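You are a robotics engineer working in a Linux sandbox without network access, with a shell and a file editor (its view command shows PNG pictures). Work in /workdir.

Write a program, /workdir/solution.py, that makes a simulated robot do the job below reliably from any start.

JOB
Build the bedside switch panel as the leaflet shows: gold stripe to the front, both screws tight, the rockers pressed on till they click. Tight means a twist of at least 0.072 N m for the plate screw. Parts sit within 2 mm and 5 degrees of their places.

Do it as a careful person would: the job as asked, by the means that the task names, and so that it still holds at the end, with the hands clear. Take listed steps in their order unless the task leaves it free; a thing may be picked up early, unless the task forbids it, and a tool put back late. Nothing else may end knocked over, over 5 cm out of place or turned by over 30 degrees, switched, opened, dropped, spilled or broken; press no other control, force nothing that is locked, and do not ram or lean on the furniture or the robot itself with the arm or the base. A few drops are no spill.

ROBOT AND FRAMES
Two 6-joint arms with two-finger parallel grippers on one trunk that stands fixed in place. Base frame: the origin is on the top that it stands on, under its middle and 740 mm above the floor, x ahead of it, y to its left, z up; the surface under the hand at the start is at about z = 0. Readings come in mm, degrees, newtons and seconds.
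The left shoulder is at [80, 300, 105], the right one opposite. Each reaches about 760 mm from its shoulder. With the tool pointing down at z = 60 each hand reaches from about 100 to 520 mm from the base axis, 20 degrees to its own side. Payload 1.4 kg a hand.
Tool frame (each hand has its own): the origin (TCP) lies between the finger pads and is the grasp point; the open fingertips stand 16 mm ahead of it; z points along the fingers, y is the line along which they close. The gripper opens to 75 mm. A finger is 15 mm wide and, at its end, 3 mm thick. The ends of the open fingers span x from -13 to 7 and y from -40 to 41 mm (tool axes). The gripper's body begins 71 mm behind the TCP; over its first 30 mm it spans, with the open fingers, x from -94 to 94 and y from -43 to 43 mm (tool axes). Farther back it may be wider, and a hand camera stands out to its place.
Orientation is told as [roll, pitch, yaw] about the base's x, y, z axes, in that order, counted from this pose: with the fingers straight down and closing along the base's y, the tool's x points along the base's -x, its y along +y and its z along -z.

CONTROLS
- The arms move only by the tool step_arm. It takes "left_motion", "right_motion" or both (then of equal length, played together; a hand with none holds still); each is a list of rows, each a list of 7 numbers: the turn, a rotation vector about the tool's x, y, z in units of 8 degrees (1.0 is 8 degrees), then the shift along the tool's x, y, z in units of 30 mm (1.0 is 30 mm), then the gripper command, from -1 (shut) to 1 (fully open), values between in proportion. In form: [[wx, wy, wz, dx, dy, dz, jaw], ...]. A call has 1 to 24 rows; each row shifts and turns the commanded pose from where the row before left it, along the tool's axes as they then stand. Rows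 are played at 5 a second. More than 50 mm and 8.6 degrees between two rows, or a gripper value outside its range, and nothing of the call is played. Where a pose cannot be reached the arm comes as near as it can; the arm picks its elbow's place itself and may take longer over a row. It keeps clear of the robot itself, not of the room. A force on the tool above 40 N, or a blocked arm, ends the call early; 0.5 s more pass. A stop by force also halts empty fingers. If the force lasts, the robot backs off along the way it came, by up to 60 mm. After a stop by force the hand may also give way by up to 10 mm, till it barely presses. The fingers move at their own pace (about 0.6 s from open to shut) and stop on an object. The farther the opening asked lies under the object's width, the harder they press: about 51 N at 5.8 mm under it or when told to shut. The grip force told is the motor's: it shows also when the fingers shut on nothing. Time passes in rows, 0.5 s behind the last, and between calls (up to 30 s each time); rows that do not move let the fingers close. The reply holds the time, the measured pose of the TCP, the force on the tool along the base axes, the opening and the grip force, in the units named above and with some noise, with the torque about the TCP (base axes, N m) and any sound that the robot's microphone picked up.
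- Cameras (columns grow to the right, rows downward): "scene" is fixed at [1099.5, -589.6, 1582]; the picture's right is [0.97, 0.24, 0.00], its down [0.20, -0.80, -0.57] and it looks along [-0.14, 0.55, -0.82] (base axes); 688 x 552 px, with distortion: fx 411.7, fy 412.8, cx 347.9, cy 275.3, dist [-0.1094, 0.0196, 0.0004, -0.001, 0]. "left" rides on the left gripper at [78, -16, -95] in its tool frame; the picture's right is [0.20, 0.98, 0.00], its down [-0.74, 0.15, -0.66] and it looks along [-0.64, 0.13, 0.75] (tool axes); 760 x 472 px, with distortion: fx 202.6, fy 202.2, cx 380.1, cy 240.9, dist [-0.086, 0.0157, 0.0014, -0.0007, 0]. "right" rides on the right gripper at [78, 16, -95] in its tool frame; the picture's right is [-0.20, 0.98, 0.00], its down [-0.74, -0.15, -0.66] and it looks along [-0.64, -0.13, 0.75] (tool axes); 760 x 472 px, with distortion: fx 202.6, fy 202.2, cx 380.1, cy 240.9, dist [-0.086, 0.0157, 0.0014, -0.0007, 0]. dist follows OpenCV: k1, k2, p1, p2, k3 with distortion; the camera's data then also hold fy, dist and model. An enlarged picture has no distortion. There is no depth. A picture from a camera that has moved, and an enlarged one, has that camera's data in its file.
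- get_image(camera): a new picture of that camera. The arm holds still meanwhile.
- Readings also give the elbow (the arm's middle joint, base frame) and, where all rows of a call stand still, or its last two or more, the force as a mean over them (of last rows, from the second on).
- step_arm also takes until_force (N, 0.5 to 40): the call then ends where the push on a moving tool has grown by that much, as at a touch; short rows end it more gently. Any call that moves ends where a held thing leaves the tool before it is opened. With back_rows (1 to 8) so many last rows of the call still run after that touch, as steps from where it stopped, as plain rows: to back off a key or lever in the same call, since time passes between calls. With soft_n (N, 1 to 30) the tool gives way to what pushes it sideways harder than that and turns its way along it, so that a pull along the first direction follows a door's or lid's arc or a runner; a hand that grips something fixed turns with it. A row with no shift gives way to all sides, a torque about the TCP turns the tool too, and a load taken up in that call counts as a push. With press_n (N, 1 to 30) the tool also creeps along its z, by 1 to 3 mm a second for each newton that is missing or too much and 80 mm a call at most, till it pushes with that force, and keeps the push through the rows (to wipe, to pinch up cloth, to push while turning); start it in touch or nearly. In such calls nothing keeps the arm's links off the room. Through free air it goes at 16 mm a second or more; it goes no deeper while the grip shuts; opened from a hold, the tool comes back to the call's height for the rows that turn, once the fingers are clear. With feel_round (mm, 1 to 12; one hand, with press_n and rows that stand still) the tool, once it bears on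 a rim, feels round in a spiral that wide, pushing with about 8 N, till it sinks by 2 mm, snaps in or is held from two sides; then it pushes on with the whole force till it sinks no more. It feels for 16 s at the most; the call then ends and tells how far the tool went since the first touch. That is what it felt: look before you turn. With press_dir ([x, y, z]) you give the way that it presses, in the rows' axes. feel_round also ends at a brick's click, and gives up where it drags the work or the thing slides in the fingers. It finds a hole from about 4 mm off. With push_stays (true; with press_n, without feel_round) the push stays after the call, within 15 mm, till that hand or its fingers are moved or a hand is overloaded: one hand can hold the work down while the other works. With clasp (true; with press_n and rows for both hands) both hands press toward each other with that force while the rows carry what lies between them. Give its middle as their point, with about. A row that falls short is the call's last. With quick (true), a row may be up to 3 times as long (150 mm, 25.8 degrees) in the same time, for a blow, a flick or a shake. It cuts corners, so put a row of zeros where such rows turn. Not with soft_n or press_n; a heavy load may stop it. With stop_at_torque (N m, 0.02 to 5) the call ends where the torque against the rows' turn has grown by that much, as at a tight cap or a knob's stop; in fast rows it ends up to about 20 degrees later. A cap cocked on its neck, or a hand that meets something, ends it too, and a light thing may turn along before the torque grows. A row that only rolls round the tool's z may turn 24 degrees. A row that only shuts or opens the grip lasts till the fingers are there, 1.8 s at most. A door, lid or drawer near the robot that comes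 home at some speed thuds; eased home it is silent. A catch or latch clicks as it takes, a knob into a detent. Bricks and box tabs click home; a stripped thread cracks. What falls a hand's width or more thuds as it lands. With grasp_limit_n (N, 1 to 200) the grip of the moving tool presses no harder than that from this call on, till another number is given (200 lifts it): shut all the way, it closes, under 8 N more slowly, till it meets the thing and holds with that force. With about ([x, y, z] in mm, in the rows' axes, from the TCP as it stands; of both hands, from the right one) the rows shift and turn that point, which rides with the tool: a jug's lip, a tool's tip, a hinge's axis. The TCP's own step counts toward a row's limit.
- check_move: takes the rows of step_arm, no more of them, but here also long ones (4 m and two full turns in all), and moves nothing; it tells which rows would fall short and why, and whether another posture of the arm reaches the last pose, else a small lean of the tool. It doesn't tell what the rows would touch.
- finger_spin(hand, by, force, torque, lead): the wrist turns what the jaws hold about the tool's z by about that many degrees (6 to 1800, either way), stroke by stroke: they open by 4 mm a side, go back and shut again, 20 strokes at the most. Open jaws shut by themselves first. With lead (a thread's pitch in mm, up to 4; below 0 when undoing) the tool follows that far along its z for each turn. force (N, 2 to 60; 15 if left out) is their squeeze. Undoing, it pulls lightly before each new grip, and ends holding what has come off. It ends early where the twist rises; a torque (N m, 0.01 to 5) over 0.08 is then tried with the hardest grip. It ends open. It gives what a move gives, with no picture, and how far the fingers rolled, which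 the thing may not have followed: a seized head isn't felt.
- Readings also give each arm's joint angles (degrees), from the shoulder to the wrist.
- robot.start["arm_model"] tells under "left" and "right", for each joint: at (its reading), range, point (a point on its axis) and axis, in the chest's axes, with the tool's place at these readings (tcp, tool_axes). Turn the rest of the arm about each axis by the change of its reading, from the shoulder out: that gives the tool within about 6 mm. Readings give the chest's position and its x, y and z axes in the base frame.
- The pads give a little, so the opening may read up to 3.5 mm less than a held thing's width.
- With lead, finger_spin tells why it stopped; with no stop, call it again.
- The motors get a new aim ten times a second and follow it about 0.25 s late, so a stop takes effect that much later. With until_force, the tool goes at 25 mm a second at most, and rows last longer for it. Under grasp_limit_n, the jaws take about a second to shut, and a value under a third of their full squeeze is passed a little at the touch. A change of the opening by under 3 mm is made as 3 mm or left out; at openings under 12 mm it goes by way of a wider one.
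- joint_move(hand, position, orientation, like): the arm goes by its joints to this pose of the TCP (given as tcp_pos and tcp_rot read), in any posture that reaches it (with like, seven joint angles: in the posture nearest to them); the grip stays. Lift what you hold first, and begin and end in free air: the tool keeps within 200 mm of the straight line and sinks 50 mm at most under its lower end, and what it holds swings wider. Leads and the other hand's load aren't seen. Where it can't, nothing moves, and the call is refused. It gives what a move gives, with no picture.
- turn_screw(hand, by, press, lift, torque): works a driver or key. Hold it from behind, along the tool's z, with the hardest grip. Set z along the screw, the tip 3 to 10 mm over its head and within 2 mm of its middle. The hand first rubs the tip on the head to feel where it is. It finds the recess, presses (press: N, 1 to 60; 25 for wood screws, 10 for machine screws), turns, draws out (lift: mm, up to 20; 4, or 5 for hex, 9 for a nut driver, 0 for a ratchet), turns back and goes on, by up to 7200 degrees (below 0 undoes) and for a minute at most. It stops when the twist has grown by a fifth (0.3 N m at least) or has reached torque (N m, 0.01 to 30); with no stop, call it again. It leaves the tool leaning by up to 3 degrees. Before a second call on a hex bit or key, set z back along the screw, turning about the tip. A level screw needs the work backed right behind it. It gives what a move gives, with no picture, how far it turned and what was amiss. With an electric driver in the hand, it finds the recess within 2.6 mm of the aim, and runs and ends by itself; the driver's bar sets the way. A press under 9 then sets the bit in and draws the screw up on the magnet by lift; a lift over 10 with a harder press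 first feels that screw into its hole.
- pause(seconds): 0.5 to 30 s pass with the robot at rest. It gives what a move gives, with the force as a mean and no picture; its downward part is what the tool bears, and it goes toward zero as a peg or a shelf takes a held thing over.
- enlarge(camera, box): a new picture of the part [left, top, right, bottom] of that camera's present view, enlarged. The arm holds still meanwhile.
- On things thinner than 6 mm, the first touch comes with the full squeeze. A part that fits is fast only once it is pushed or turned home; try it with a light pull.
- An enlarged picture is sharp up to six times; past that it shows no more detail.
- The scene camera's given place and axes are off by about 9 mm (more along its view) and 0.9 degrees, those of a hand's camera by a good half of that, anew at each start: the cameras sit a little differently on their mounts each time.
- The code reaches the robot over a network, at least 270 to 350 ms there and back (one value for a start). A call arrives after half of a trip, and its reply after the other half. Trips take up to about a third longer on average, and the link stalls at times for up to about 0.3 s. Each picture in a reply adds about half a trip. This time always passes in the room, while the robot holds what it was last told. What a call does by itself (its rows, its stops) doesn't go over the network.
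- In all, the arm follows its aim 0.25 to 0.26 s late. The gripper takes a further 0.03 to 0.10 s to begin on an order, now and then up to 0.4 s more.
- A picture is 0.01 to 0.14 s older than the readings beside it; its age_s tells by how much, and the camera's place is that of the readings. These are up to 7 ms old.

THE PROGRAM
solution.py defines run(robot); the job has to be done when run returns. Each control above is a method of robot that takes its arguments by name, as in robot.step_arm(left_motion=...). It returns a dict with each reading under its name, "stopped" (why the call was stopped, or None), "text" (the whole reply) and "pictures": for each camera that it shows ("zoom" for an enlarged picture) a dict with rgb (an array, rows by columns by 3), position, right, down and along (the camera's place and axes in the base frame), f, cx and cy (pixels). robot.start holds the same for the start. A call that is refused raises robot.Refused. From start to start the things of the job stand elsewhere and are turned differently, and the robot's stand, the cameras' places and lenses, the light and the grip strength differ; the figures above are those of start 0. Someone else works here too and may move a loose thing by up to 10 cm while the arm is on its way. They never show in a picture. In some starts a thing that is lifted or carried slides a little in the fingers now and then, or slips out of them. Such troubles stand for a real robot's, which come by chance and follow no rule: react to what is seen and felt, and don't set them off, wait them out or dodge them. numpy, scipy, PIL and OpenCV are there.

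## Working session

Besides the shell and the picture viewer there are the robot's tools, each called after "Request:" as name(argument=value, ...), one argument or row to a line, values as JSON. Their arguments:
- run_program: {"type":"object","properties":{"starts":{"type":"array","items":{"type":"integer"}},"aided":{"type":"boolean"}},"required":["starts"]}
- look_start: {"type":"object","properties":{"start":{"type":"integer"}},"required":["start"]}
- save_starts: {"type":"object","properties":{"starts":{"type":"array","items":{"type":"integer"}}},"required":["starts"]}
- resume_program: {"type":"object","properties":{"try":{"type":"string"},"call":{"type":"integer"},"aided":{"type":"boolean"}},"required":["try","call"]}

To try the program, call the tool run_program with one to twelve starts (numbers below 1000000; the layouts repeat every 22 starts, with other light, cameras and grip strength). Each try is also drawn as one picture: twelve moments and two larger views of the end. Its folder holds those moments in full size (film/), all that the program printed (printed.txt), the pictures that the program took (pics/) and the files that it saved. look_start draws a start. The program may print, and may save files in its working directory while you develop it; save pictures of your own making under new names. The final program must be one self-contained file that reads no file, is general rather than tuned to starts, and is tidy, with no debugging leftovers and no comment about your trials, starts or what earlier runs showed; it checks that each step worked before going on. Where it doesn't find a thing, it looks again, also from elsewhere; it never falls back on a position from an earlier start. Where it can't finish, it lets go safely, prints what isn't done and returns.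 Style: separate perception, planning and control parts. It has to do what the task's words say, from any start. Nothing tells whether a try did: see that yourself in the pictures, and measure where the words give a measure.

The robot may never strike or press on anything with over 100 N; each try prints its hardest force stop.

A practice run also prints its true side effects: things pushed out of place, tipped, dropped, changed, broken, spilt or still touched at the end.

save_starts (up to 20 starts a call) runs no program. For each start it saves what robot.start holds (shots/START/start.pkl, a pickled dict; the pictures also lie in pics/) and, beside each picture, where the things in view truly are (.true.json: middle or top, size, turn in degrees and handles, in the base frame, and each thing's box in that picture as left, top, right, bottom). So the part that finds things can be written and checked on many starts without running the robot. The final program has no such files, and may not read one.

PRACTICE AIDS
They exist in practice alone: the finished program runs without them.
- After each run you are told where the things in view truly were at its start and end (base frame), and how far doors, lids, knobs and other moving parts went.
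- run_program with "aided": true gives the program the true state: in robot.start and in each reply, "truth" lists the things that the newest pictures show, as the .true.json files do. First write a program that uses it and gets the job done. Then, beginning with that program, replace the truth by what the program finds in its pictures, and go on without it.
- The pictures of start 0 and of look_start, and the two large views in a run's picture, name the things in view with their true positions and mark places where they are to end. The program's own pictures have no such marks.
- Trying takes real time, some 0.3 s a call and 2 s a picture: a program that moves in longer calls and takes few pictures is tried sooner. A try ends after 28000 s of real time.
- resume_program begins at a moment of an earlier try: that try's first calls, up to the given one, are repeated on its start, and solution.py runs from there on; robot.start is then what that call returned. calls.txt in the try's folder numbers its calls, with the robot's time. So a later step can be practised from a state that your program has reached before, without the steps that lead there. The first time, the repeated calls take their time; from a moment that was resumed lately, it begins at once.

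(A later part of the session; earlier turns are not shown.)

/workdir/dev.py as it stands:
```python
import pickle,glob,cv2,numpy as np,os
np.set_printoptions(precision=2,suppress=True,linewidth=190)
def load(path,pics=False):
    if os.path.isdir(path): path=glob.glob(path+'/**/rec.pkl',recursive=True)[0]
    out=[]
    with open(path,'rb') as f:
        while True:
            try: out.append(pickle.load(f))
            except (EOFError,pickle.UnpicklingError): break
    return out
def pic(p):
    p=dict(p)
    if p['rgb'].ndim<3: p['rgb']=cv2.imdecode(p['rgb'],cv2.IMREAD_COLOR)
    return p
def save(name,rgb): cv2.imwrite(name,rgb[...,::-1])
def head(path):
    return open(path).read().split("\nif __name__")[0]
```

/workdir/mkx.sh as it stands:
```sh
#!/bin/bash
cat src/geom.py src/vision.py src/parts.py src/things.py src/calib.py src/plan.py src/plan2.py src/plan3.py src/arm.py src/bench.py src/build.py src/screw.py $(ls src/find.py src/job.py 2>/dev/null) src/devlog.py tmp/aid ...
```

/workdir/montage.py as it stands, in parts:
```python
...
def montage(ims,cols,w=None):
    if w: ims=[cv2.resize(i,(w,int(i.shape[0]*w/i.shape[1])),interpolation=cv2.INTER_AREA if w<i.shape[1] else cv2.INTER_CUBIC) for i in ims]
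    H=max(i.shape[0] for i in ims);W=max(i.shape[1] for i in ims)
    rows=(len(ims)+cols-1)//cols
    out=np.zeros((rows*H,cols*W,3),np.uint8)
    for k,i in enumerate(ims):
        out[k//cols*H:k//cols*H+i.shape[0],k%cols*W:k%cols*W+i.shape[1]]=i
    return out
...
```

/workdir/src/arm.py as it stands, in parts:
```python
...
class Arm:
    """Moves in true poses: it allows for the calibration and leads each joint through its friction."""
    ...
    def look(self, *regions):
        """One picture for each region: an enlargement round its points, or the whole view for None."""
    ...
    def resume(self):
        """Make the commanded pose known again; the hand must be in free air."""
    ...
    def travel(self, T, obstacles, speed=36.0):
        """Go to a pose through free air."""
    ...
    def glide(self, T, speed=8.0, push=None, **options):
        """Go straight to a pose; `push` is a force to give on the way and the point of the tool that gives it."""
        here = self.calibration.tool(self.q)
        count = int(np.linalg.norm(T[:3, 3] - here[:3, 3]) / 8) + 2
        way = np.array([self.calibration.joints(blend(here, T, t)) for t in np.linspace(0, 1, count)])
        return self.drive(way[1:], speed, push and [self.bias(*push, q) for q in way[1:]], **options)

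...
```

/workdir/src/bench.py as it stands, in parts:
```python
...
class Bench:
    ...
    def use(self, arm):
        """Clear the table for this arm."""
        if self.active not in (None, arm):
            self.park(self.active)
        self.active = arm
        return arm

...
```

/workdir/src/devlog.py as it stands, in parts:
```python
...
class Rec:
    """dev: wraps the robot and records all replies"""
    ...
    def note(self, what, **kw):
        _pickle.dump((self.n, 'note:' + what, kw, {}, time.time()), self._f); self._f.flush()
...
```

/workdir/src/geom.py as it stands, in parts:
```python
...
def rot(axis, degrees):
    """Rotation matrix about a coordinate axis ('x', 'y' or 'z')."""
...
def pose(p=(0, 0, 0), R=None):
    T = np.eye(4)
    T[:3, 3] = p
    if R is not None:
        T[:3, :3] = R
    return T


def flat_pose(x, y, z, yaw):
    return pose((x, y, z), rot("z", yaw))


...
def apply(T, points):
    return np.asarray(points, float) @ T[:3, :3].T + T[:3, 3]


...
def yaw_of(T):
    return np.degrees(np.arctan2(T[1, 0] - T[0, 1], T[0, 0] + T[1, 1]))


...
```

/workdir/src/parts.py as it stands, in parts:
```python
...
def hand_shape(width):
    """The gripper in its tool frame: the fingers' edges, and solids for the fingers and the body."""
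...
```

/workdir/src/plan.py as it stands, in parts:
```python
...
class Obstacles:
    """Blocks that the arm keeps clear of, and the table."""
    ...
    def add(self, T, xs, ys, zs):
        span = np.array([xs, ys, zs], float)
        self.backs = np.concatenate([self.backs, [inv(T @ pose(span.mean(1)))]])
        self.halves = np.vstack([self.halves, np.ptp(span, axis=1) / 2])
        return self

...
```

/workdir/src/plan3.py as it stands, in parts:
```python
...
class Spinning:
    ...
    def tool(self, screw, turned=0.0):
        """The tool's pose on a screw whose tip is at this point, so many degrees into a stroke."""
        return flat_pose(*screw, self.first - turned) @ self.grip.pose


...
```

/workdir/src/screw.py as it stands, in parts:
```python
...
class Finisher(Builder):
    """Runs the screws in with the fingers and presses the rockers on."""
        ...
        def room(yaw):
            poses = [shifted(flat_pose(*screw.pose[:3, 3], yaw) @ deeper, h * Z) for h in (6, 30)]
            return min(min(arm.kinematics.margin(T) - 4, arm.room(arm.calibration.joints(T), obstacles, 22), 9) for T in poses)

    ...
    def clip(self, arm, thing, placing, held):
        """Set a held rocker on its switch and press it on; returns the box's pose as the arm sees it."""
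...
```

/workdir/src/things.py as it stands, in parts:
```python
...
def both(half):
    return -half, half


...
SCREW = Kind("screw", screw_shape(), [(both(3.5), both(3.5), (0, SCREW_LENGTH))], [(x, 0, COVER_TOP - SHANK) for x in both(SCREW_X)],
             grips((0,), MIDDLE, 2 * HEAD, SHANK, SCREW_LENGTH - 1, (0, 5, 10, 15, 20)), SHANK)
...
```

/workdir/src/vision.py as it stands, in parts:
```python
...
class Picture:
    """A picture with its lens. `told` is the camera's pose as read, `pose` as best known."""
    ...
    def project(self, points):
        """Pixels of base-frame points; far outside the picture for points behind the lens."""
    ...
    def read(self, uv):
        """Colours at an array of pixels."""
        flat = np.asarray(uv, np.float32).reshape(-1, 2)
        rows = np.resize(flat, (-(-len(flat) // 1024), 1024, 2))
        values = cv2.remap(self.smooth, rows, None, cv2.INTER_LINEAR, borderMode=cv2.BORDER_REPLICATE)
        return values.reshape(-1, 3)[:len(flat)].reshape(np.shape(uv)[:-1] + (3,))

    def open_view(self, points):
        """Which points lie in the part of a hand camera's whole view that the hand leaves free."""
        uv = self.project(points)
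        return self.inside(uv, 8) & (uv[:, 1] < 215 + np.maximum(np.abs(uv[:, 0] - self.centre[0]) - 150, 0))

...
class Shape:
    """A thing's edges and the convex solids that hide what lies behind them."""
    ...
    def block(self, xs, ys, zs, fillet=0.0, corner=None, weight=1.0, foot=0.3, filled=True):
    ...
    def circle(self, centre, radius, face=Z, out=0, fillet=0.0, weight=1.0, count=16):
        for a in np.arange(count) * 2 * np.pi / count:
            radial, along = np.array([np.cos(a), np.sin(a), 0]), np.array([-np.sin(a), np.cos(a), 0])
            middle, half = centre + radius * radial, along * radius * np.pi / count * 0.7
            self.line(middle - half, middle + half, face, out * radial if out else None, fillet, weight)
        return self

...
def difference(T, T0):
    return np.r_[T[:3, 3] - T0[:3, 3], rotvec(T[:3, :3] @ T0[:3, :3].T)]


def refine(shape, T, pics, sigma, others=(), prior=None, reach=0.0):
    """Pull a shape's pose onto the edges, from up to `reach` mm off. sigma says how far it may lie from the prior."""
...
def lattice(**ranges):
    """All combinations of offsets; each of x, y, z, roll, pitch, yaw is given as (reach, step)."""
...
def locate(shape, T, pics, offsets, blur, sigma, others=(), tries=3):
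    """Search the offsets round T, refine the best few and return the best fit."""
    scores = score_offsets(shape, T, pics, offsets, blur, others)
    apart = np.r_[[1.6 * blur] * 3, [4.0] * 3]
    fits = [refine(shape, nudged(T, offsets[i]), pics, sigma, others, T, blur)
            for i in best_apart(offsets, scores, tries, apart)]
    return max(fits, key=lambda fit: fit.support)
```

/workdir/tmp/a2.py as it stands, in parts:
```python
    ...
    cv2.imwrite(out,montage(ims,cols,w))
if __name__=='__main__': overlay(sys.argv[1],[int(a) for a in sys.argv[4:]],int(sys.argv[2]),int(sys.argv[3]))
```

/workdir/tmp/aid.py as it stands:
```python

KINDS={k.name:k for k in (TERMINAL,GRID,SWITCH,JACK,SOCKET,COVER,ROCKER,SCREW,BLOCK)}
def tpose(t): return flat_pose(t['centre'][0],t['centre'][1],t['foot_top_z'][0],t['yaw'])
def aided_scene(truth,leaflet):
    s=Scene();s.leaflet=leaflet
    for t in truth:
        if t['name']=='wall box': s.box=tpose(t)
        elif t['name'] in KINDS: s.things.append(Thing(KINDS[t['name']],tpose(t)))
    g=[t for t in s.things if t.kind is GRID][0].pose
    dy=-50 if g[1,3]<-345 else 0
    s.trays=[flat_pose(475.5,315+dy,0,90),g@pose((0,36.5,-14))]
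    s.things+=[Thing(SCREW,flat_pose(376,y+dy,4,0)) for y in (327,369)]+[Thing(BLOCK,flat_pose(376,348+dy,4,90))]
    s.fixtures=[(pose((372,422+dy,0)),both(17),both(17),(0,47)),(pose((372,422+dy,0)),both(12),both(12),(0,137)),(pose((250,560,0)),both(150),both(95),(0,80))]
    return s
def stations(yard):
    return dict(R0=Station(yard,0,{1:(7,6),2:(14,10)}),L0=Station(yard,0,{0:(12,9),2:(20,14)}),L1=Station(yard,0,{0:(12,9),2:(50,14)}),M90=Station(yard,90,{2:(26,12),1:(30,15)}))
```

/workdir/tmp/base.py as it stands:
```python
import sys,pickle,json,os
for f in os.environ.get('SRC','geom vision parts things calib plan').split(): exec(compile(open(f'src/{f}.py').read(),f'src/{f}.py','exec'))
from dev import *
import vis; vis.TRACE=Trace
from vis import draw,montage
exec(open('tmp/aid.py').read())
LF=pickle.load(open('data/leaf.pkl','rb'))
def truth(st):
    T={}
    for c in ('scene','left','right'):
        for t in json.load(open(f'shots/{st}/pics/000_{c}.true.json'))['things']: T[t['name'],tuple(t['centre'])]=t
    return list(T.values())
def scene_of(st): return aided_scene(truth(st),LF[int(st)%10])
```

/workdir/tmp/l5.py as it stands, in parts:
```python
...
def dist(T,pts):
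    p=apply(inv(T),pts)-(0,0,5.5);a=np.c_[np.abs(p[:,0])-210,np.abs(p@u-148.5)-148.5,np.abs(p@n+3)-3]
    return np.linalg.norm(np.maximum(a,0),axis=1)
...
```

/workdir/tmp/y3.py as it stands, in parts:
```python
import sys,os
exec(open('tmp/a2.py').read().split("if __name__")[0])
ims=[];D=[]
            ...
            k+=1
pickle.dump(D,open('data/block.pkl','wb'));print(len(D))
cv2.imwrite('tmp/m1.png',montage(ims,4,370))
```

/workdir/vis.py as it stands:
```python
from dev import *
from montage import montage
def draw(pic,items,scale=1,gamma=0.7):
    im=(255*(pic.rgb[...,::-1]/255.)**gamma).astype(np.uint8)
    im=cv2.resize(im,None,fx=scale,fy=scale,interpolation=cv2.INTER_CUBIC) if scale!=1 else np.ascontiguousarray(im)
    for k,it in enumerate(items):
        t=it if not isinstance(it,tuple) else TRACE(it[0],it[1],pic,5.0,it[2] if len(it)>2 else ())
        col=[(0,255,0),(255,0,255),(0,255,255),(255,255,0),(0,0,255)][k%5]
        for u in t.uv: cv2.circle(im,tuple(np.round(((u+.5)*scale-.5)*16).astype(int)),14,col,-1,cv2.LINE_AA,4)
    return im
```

View /workdir/tmp/m1.png

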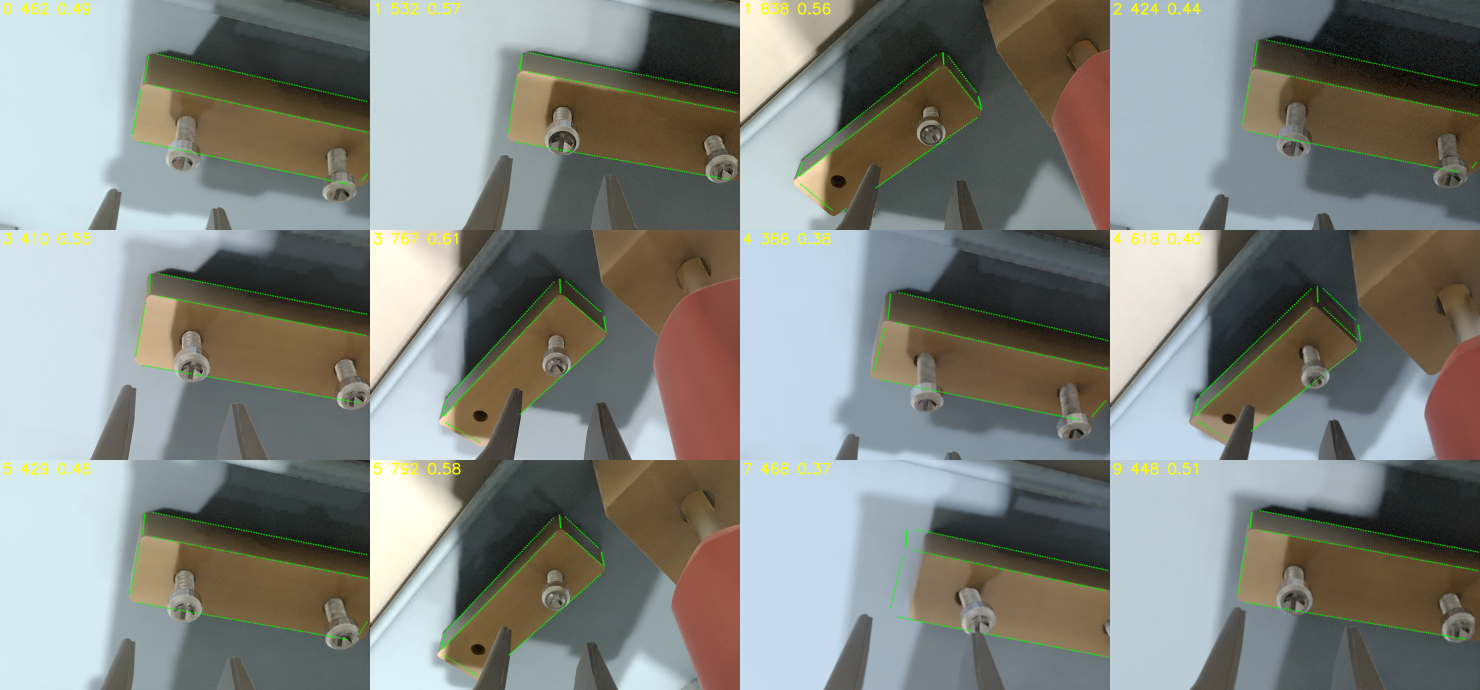

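```bash
cd /workdir; cat > tmp/y4.py <<'E'
import sys,os
exec(open('tmp/a2.py').read().split("if __name__")[0])
D=pickle.load(open('data/block.pkl','rb'));use={(0,462):2,(1,532):2,(1,838):1,(2,424):2,(3,410):2,(3,767):1,(4,388):2,(4,618):1,(5,429):2,(5,792):1,(7,468):2,(9,448):2}
P=[]
for st,n,d,kw in D:
    if (st,n) in use:
        p=Picture(pic(d));p.pose=kw['camera'];p.hidden_by=[(hand_shape(max(kw['width'],0)),kw['tool'])];P.append([st,n,p,kw['fit'],use[st,n]])
def shp(v,k):
    l,w,h,o,z=v
    s=Shape().block((-l,l),(-w,w),(0,h),fillet=.6,corner=2,foot=.4)
    for i,x in enumerate((o,-o)):
        if i<k: s.add(SCREW.shape,pose((x,0,z)))
        s.circle((x,0,h),2.9,out=-1)
    return s
v=np.array([35,11,11.8,21,0.])
for q in P:
    f=locate(shp(v,q[4]),q[3],[q[2]],lattice(x=(6,1),y=(6,1),z=(3,1.5),yaw=(4,2)),1,[5,5,3,.5,.5,4]);print(q[0],q[1],round(f.support,2),difference(f.pose,q[3]).round(1));q[3]=f.pose
def score(v):
    S={k:shp(v,k) for k in(1,2)}
    return np.mean([refine(S[q[4]],q[3],[q[2]],[2,2,3,.5,.5,2],reach=1).support for q in P])
best=score(v);print(v,best)
for step in (.6,.3,.15):
    for rep in range(2):
        for i in range(5):
            for sg in (1,-1):
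                while True:
                    u=v.copy();u[i]+=sg*step;s=score(u)
                    if s<=best: break
                    v,best=u,s
    print(step,v,best)
ims=[]
for q in P:
    f=refine(shp(v,q[4]),q[3],[q[2]],[2,2,3,.5,.5,2],reach=1);im=draw(q[2],[(shp(v,q[4]),f.pose)],gamma=.55);cv2.putText(im,f'{q[0]} {f.support:.2f}',(5,28),0,1,(0,255,255),2);ims.append(im);print(f.pose[:3,3].round(1),round(yaw_of(f.pose),1))
cv2.imwrite('tmp/m1.png',montage(ims[:6],3,490))
E
time ./py tmp/y4.py
```

```text
0 462 0.49 [-3.1  0.1  2.8  0.5  0.4  0.7]
1 532 0.52 [-2.5 -0.3  4.1  0.   0.7  0.1]
1 838 0.55 [-1.9  0.7  3.9 -0.5  0.5 -0.1]
2 424 0.5 [-3.4 -0.3  3.4  0.3  0.7  0.4]
3 410 0.48 [-1.1  0.3  1.6  0.6  0.4  0.6]
3 767 0.6 [-1.   0.5  2.4 -1.1 -0.  -0.2]
4 388 0.39 [-1.1  0.2  1.1  0.4 -0.2  0.8]
4 618 0.44 [-1.5 -0.7  2.6 -0.9  0.  -0.1]
5 429 0.48 [-2.9 -0.1  3.6  0.3  0.8  0.4]
5 792 0.55 [-1.4  0.7  3.1 -1.   0.1 -0.1]
7 468 0.43 [-0.2  7.   0.8 -0.  -0.3  0.1]
9 448 0.44 [-1.5 -0.   2.4  0.4  0.2  0.5]
[35.  11.  11.8 21.   0. ] 0.5058597958277984
0.6 [34.4 10.4 11.2 21.   0. ] 0.534120493393946
0.3 [34.7 10.7 11.2 21.   0. ] 0.5805884108065257
0.15 [34.7 10.7 11.2 21.   0. ] 0.5805884108065257
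[371.6 349.1   9.5] 90.4
[371.4 350.8  11.5] 90.8
[373.9 353.1  10.5] 89.9
[367.3 349.3   9.8] 90.5
[370.  350.5  10.3] 90.3
[372.3 353.5   9.3] 89.6
[373.9 350.6   8.6] 88.9
[376.3 355.7   9.1] 88.9
[370.5 349.   10.5] 90.7
[372.8 352.7  10.1] 89.9
[377.6 311.6  10.6] 88.1
[371.7 348.7  11.2] 90.4
real	0m10.447s
user	0m11.189s
sys	0m0.160s
```

View /workdir/tmp/m1.png

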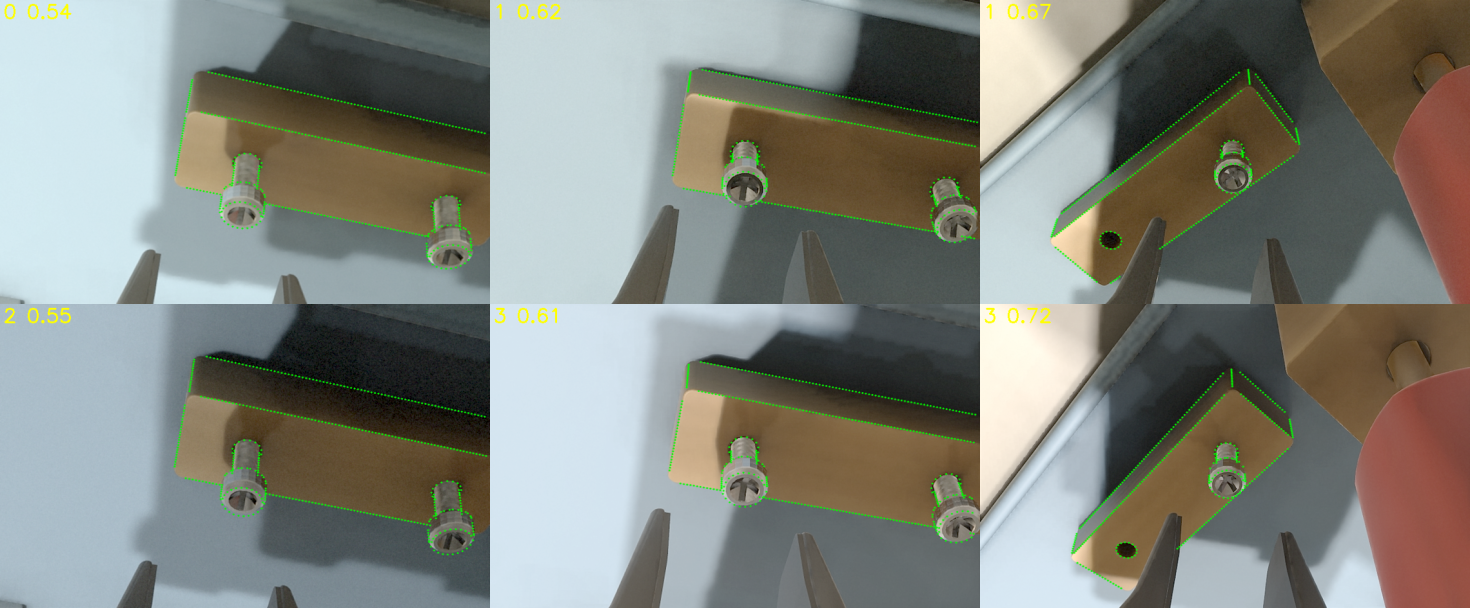

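```bash
cd /workdir; cat > tmp/y5.py <<'E'
exec(open('tmp/y4.py').read().split("v=np.array")[0])
v=np.array([36,11,12,22,1.])
for q in P:
    f=locate(shp(v,q[4]),q[3],[q[2]],lattice(x=(6,1),y=(8,1),z=(3,1.5),yaw=(4,2)),1,[5,5,3,.5,.5,4]);q[3]=f.pose
def fits(v):
    S={k:shp(v,k) for k in(1,2)}
    return [refine(S[q[4]],q[3],[q[2]],[2,2,3,.5,.5,2],reach=1) for q in P]
for v in ([36,11,12,22,z] for z in (-.5,0,.5,1,1.5,2,2.5)):
    F=fits(v);print(v,round(np.mean([f.support for f in F]),3),np.mean([f.pose[2,3] for f in F]).round(1))
for v in ([36,11,h,22,1] for h in (11,11.5,12,12.5)):
    F=fits(v);print(v,round(np.mean([f.support for f in F]),3),np.mean([f.pose[2,3] for f in F]).round(1))
for v in ([36,w,12,o,1] for w in(10.8,11,11.2) for o in (21.7,22,22.3)):
    F=fits(v);print(v,round(np.mean([f.support for f in F]),3),np.mean([f.pose[2,3] for f in F]).round(1))
for st in (1,3,4,5,9):
    L=load(f'runs/028_start{st}')
    for n,name,kw,r,w in L:
        if name=='note:sight' and kw['kind'] in('socket module','telephone jack module'): print(st,kw['kind'][:6],kw['fit'][2,3].round(1),end='; ')
E
time ./py tmp/y5.py
```

```text
[36, 11, 12, 22, -0.5] 0.547 4.7
[36, 11, 12, 22, 0] 0.552 4.7
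[36, 11, 12, 22, 0.5] 0.554 4.7
[36, 11, 12, 22, 1] 0.565 4.7
[36, 11, 12, 22, 1.5] 0.574 4.6
[36, 11, 12, 22, 2] 0.562 4.5
[36, 11, 12, 22, 2.5] 0.542 4.6
[36, 11, 11, 22, 1] 0.533 6.3
[36, 11, 11.5, 22, 1] 0.572 5.7
[36, 11, 12, 22, 1] 0.565 4.7
[36, 11, 12.5, 22, 1] 0.531 3.9
[36, 10.8, 12, 21.7, 1] 0.549 6.0
[36, 10.8, 12, 22, 1] 0.532 5.7
[36, 10.8, 12, 22.3, 1] 0.501 5.5
[36, 11, 12, 21.7, 1] 0.568 5.0
[36, 11, 12, 22, 1] 0.565 4.7
[36, 11, 12, 22.3, 1] 0.539 4.5
[36, 11.2, 12, 21.7, 1] 0.547 4.5
[36, 11.2, 12, 22, 1] 0.546 3.9
[36, 11.2, 12, 22.3, 1] 0.532 3.3
1 teleph 4.3; 1 socket 4.4; 3 teleph 4.4; 3 socket 3.6; 4 teleph 3.6; 4 teleph -0.6; 4 socket 4.1; 4 socket 0.3; 5 teleph 3.4; 5 socket 4.0; 5 socket 0.3; 9 teleph 4.3; 9 socket 4.6; 
real	0m5.323s
user	0m6.002s
sys	0m0.315s
```

Request:
save_starts(
  starts=[10,20,21],
)

```text
start 10: the simulator could not run this start; take another
shots/20: start.pkl, pics/000_scene.true.json, pics/000_right.true.json, pics/000_left.true.json
shots/21: start.pkl, pics/000_scene.true.json, pics/000_right.true.json, pics/000_left.true.json
```

```bash
cd /workdir; cat > tmp/y6.py <<'E'
exec(open('tmp/base.py').read())
ims=[]
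for st in range(22):
    T=truth(st);o=[]
    for t in T:
        c=t['centre']
        if t['name'] in('wall box','grid frame') or (t['name'].startswith(('switch','socket','tele')) and abs(t['yaw']-90)>2) or t['name'] not in KINDS: o.append(f"{t['name'][:2]}{t['name'].split()[-1][:2]}({c[0]:.0f},{c[1]:.0f},{t['yaw']:.0f})")
    print(st,len(T),' '.join(o))
    ims.append(cv2.imread(f'shots/{st}/pics/000_left.png')[:260])
cv2.imwrite('tmp/m1.png',montage(ims,4,370))
E
./py tmp/y6.py
```

```text
0 16 wabo(473,-3,-49) grfr(519,-310,91) swmo(478,486,-157)
1 16 wabo(504,17,52) grfr(515,-316,90) swmo(581,418,-30) swmo(469,481,-89) swro(471,308,59)
2 16 wabo(475,24,21) grfr(512,-336,88)
3 16 wabo(487,-8,146) grfr(504,-301,92) swmo(585,489,-64) swro(467,221,72) swro(473,306,-84)
4 16 wabo(520,-21,46) grfr(508,-320,94) swmo(564,485,-142)
5 16 wabo(498,24,-7) grfr(517,-328,90) swmo(480,484,176) swmo(538,488,52) swmo(578,306,-137)
6 16 wabo(477,-7,-161) grfr(508,-304,89) swmo(532,478,100)
7 16 wabo(500,-11,16) grfr(510,-354,87) swmo(569,379,86) swmo(539,434,67) swro(477,316,48)
8 16 wabo(498,-27,-7) grfr(508,-298,95) swmo(528,482,-87)
9 16 wabo(472,78,-168) grfr(521,-296,94) swmo(583,269,-103) swmo(533,487,-66)Traceback (most recent call last):
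  File "/workdir/tmp/y6.py", line 4, in <module>
    T=truth(st);o=[]
  File "<string>", line 11, in truth
FileNotFoundError: [Errno 2] No such file or directory: 'shots/10/pics/000_scene.true.json'
```

View /workdir/tmp/m1.png

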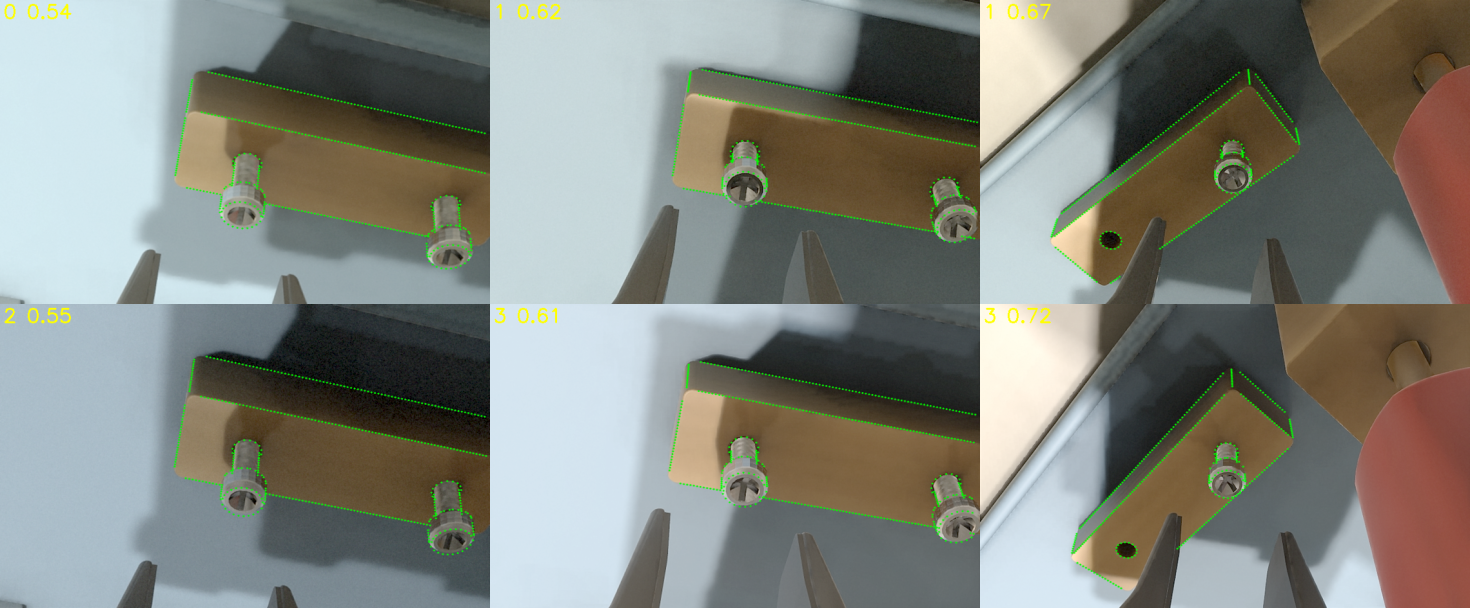

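```bash
cd /workdir; sed -i 's/for st in range(22):/for st in [s for s in range(22) if s!=10]:/; s/    print(st,len(T)/    if st>10: print(st,len(T)/' tmp/y6.py; ./py tmp/y6.py
```

```text
11 16 wabo(492,5,91) grfr(513,-298,87) swmo(469,483,-20) swmo(591,482,110)
12 16 wabo(511,18,96) grfr(519,-303,81) swmo(508,477,51) swmo(604,488,-14) swro(498,363,114)
13 16 wabo(478,-42,161) grfr(518,-301,90) plsc(375,372,90)
14 16 wabo(475,-9,162) grfr(512,-326,83) swmo(536,488,143)
15 16 wabo(505,-3,22) grfr(515,-306,83) swmo(583,343,-115) swmo(543,484,-176) swmo(609,483,63)
16 16 wabo(487,-14,32) grfr(512,-328,96) swmo(584,409,169) swmo(462,487,71) swro(494,433,-92)
17 16 wabo(510,-17,18) grfr(521,-339,87) swmo(523,435,93)
18 16 wabo(487,13,47) grfr(511,-316,84) swmo(608,485,-72) swmo(552,213,-5) swmo(555,282,-71) swmo(509,489,-74) swro(477,313,73)
19 16 wabo(499,-36,155) grfr(509,-301,92) swmo(554,415,-104) swmo(556,490,-128) swro(474,262,35)
20 16 wabo(482,-12,-46) grfr(511,-343,86) swro(471,257,179)
21 16 wabo(453,3,-65) grfr(507,-342,94) swmo(573,218,85) swmo(570,487,-142) plsc(375,372,90)
```

View /workdir/tmp/m1.png

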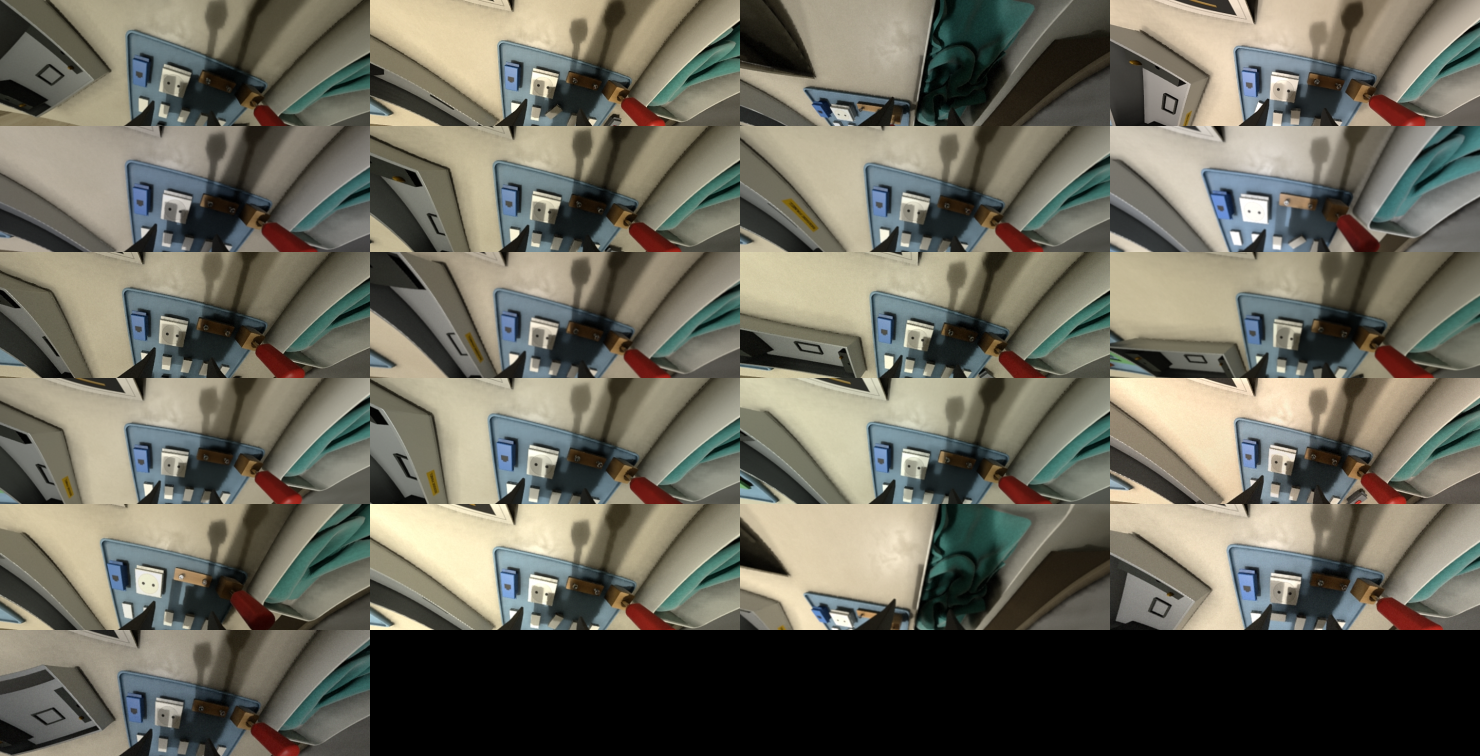

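```bash
cd /workdir; cat > tmp/y7.py <<'E'
import os
os.environ['SRC']='geom vision parts things calib plan plan2 plan3 arm'
exec(open('tmp/base.py').read())
class R: start=pickle.load(open('shots/0/start.pkl','rb'))
a=Arm(R,'left');c=a.calibration
ob=Obstacles().add(pose(),(330,700),(-600,600),(0,140)).add(flat_pose(318,0,0,90)@pose((0,0,5.5),rot('x',60)),both(245),(0,305),(-25,0))
def rate(q,pts):
    T=c.tool(q);a.frame.pose=T@c.lens;d=pts-a.frame.pose[:3,3];dist=np.linalg.norm(d,axis=1);el=np.degrees(np.arcsin(-d[:,2]/dist))
    return a.frame.open_view(pts).mean(),el.mean(),el.min(),dist.mean()
rng=np.random.default_rng(0)
sets=dict(tray=[(x,y,10) for x in np.linspace(340,630,6) for y in np.linspace(140,510,7)],yard=[(x,y,40) for x in np.linspace(340,650,6) for y in np.linspace(-160,200,7)])
Q=[]
for i in range(60000):
    q=rng.uniform((-30,-10,30,20,20,-110),(45,60,130,80,160,110)).round()
    T=c.tool(q)
    if T[2,3]<165 or T[2,2]>-.3: continue
    r={k:rate(q,np.array(p)) for k,p in sets.items()}
    if max(v[0] for v in r.values())>.9 and a.room(q,ob,75)>8: Q.append((q,r))
print(len(Q))
for k in sets:
    for lo,hi in((-120,-60),(-60,-20),(-20,20),(20,60),(60,120)):
        for q,r in sorted([x for x in Q if lo<=x[0][5]<hi],key=lambda x:-(x[1][k][0]*3+x[1][k][1]/50-x[1][k][3]/500))[:2]:
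            T=c.tool(q);print(k,q,np.round(r[k],2),'cam',(T@c.lens)[:3,3].round(),'tcp',T[:3,3].round(),'other',np.round(r['yard' if k=='tray' else 'tray'][0],2))
E
time ./py tmp/y7.py
```

```text
399
tray [-18.  -9.  99.  61.  70. -83.] [  0.9   44.86  27.25 365.69] cam [299. 471. 251.] tcp [382. 389. 209.] other 0.14
tray [-28. -10.  63.  79.  77. -83.] [  0.98  51.49  36.96 540.78] cam [219. 501. 422.] tcp [328. 451. 392.] other 0.36
tray [-15.  -9. 104.  51.  90. -27.] [  0.98  39.31  24.5  350.03] cam [251. 394. 218.] tcp [369. 404. 184.] other 0.57
tray [-18.   7.  72.  80.  72. -32.] [  0.93  48.34  31.84 385.45] cam [269. 397. 285.] tcp [381. 375. 237.] other 1.0
tray [ -5.  -0.  83.  73. 102. -15.] [  0.95  47.12  32.13 384.81] cam [254. 348. 280.] tcp [363. 372. 228.] other 0.55
tray [ 30.  -3.  84.  78. 125.  14.] [  1.    42.1   27.71 416.95] cam [221. 209. 277.] tcp [338. 237. 250.] other 0.79
tray [ 2.  1. 68. 79. 90. 33.] [  0.93  52.94  35.72 429.32] cam [282. 212. 340.] tcp [382. 265. 290.] other 0.36
tray [ 20.  10.  83.  74. 122.  53.] [  0.93  40.11  22.89 343.79] cam [318. 148. 212.] tcp [396. 238. 179.] other 0.29
tray [ 29.   5.  80.  78. 123.  80.] [  0.95  40.29  24.79 406.08] cam [318.  81. 255.] tcp [383. 181. 221.] other 0.31
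tray [ 35.   1.  91.  78. 127.  82.] [  0.98  33.55  20.39 404.68] cam [276.  79. 217.] tcp [344. 178. 190.] other 0.43
yard [ 13.  11.  70.  73.  67. -70.] [  0.98  38.98  24.04 398.13] cam [395. 296. 273.] tcp [436. 185. 237.] other 0.24
yard [  3.  16.  61.  74.  62. -74.] [  1.    36.56  23.62 433.07] cam [426. 347. 282.] tcp [477. 238. 257.] other 0.29
yard [ 41.  -3.  80.  72.  89. -38.] [  0.95  41.16  26.04 421.39] cam [258. 205. 301.] tcp [317. 105. 258.] other 0.21
yard [ 14.   1.  81.  73.  60. -41.] [  0.98  35.98  22.05 411.83] cam [292. 265. 265.] tcp [359. 165. 238.] other 0.33
yard [34. 10. 69. 72. 99.  0.] [  0.95  42.35  26.18 383.43] cam [268. 151. 282.] tcp [378. 114. 241.] other 0.64
yard [26. -5. 84. 70. 91. 16.] [  1.    38.51  24.71 423.35] cam [218. 167. 289.] tcp [333. 155. 246.] other 0.95
yard [35.  7. 67. 74. 88. 20.] [  0.98  43.55  28.67 414.13] cam [230. 105. 312.] tcp [341.  75. 267.] other 0.81
yard [29.  1. 71. 73. 85. 25.] [  0.98  44.15  29.33 431.42] cam [225. 123. 327.] tcp [339. 106. 284.] other 0.86
yard [ -7.   0.  86.  53.  64. 106.] [  0.9   59.05  40.57 449.39] cam [426. 211. 411.] tcp [470. 239. 300.] other 0.19
yard [-29.  -8. 112.  55.  39.  79.] [  1.    43.16  28.3  463.47] cam [328. 298. 341.] tcp [377. 299. 228.] other 0.33
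real	0m23.978s
user	0m23.054s
sys	0m0.128s
```

```bash
cd /workdir; cat > tmp/y8.py <<'E'
exec(open('tmp/y7.py').read().split("def rate")[0])
rng=np.random.default_rng(0)
def qual(q,pts):
    T=c.tool(q);a.frame.pose=T@c.lens;u=a.frame.project(pts);J=np.stack([a.frame.project(pts+d)-u for d in(X,Y)],-1)
    d=pts-a.frame.pose[:3,3];el=-d[:,2]/np.linalg.norm(d,axis=1)
    return a.frame.open_view(pts)*np.minimum(np.linalg.svd(J,compute_uv=False)[:,1],.9)*np.clip(el*1.3,0,1)
tray=np.array([(x,y,10) for x in np.linspace(335,630,8) for y in np.linspace(130,510,9)])
yard=np.array([(x,y,40) for x in np.linspace(340,650,6) for y in np.linspace(-150,190,7)])
leaf=apply(flat_pose(305,0,0,90)@pose((0,0,5.5),rot('x',60)),[(x,y,0) for x in np.linspace(0,210,5) for y in (0,50,100,200)])
lo,hi=np.array((-30,-10,30,20,25,-108)),np.array((45,60,130,80,155,108))
def ok(q):
    T=c.tool(q);return T[2,3]>165 and T[2,2]<-.3 and (q>=lo).all() and (q<=hi).all() and a.room(q,ob,75)>8
def best(f,n=2500):
    C=sorted([(f(q),tuple(q)) for q in rng.uniform(lo,hi,(n*4,6)).round() if ok(q)],reverse=True)[:4];out=[]
    for s,q in C:
        q=np.array(q)
        for i in range(500):
            u=(q+rng.normal(size=6)*(6-i/100)*(rng.random(6)<.6)).round()
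            if ok(u) and f(u)>s: s,q=f(u),u
        out.append((s,tuple(q)))
    return np.array(max(out)[1])
have=np.zeros(len(tray))
for k in range(4):
    q=best(lambda q:np.sqrt(have+qual(q,tray)**2).mean());g=qual(q,tray);have+=g**2;T=c.tool(q)
    print('tray',q,'seen',(g>0).mean().round(2),g[g>0].mean().round(2),'cam',(T@c.lens)[:3,3].round(),'tcp',T[:3,3].round(),'yard',(qual(q,yard)>0).mean().round(2),'leaf',a.frame.open_view(leaf).mean(),np.sqrt(have).min().round(2))
have=np.zeros(len(yard))
for k in range(2):
    q=best(lambda q:np.sqrt(have+qual(q,yard)**2).mean());g=qual(q,yard);have+=g**2;T=c.tool(q)
    print('yard',q,'seen',(g>0).mean().round(2),g[g>0].mean().round(2),'cam',(T@c.lens)[:3,3].round(),'tcp',T[:3,3].round(),'tray',(qual(q,tray)>0).mean().round(2),'leaf',a.frame.open_view(leaf).mean())
E
time ./py tmp/y8.py
```

```text
tray [-30.  17.  81.  76.  71.  97.] seen 0.72 0.77 cam [462. 377. 284.] tcp [430. 405. 168.] yard 0.14 leaf 0.55 0.0
tray [  40.   13.   91.   66.  120. -108.] seen 0.74 0.74 cam [428. 172. 291.] tcp [424. 148. 170.] yard 0.4 leaf 0.0 0.0
tray [-30.  24.  72.  67.  70.  94.] seen 0.69 0.78 cam [499. 396. 292.] tcp [489. 436. 176.] yard 0.1 leaf 0.15 0.0
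tray [ -5.  20.  68.  79.  79. -14.] seen 0.79 0.65 cam [322. 323. 251.] tcp [422. 311. 180.] yard 0.76 leaf 0.0 0.54
yard [ -4.  26.  68.  58.  60. 106.] seen 0.83 0.67 cam [531. 199. 338.] tcp [551. 215. 217.] tray 0.1 leaf 0.4
yard [-10.  28.  73.  56.  54.  89.] seen 0.71 0.75 cam [508. 236. 301.] tcp [539. 250. 182.] tray 0.25 leaf 0.4
real	0m34.231s
user	0m33.766s
sys	0m0.096s
```

```bash
cd /workdir; cat > tmp/x9.py <<'E'
def run(robot):
    robot=Rec(robot);b=Finisher(robot)
    ob=Obstacles().add(pose(),(330,700),(-600,600),(0,140)).add(flat_pose(318,0,0,90)@pose((0,0,5.5),rot('x',60)),both(245),(0,305),(-25,0))
    for a in b.arms:
        a.resume();p=a.tool[:3,3];a.glide(tool((p[0]+20,p[1],190),0,15),30)
        for q in ((40,13,91,66,120,-108),(-5,18,70,78,79,-14),(-4,26,68,58,60,106),(-30,17,81,76,71,97)):
            a.travel(a.calibration.tool(np.array(q,float)),ob);s=a.look(None);robot.note('view',side=a.side,q=s.q,lag=s.lag)
        a.travel(a.calibration.tool(b.REST+(0,-5,0,0,0,0)),ob)
E
./mkx.sh tmp/x9.py
```

```text
(no output)
```

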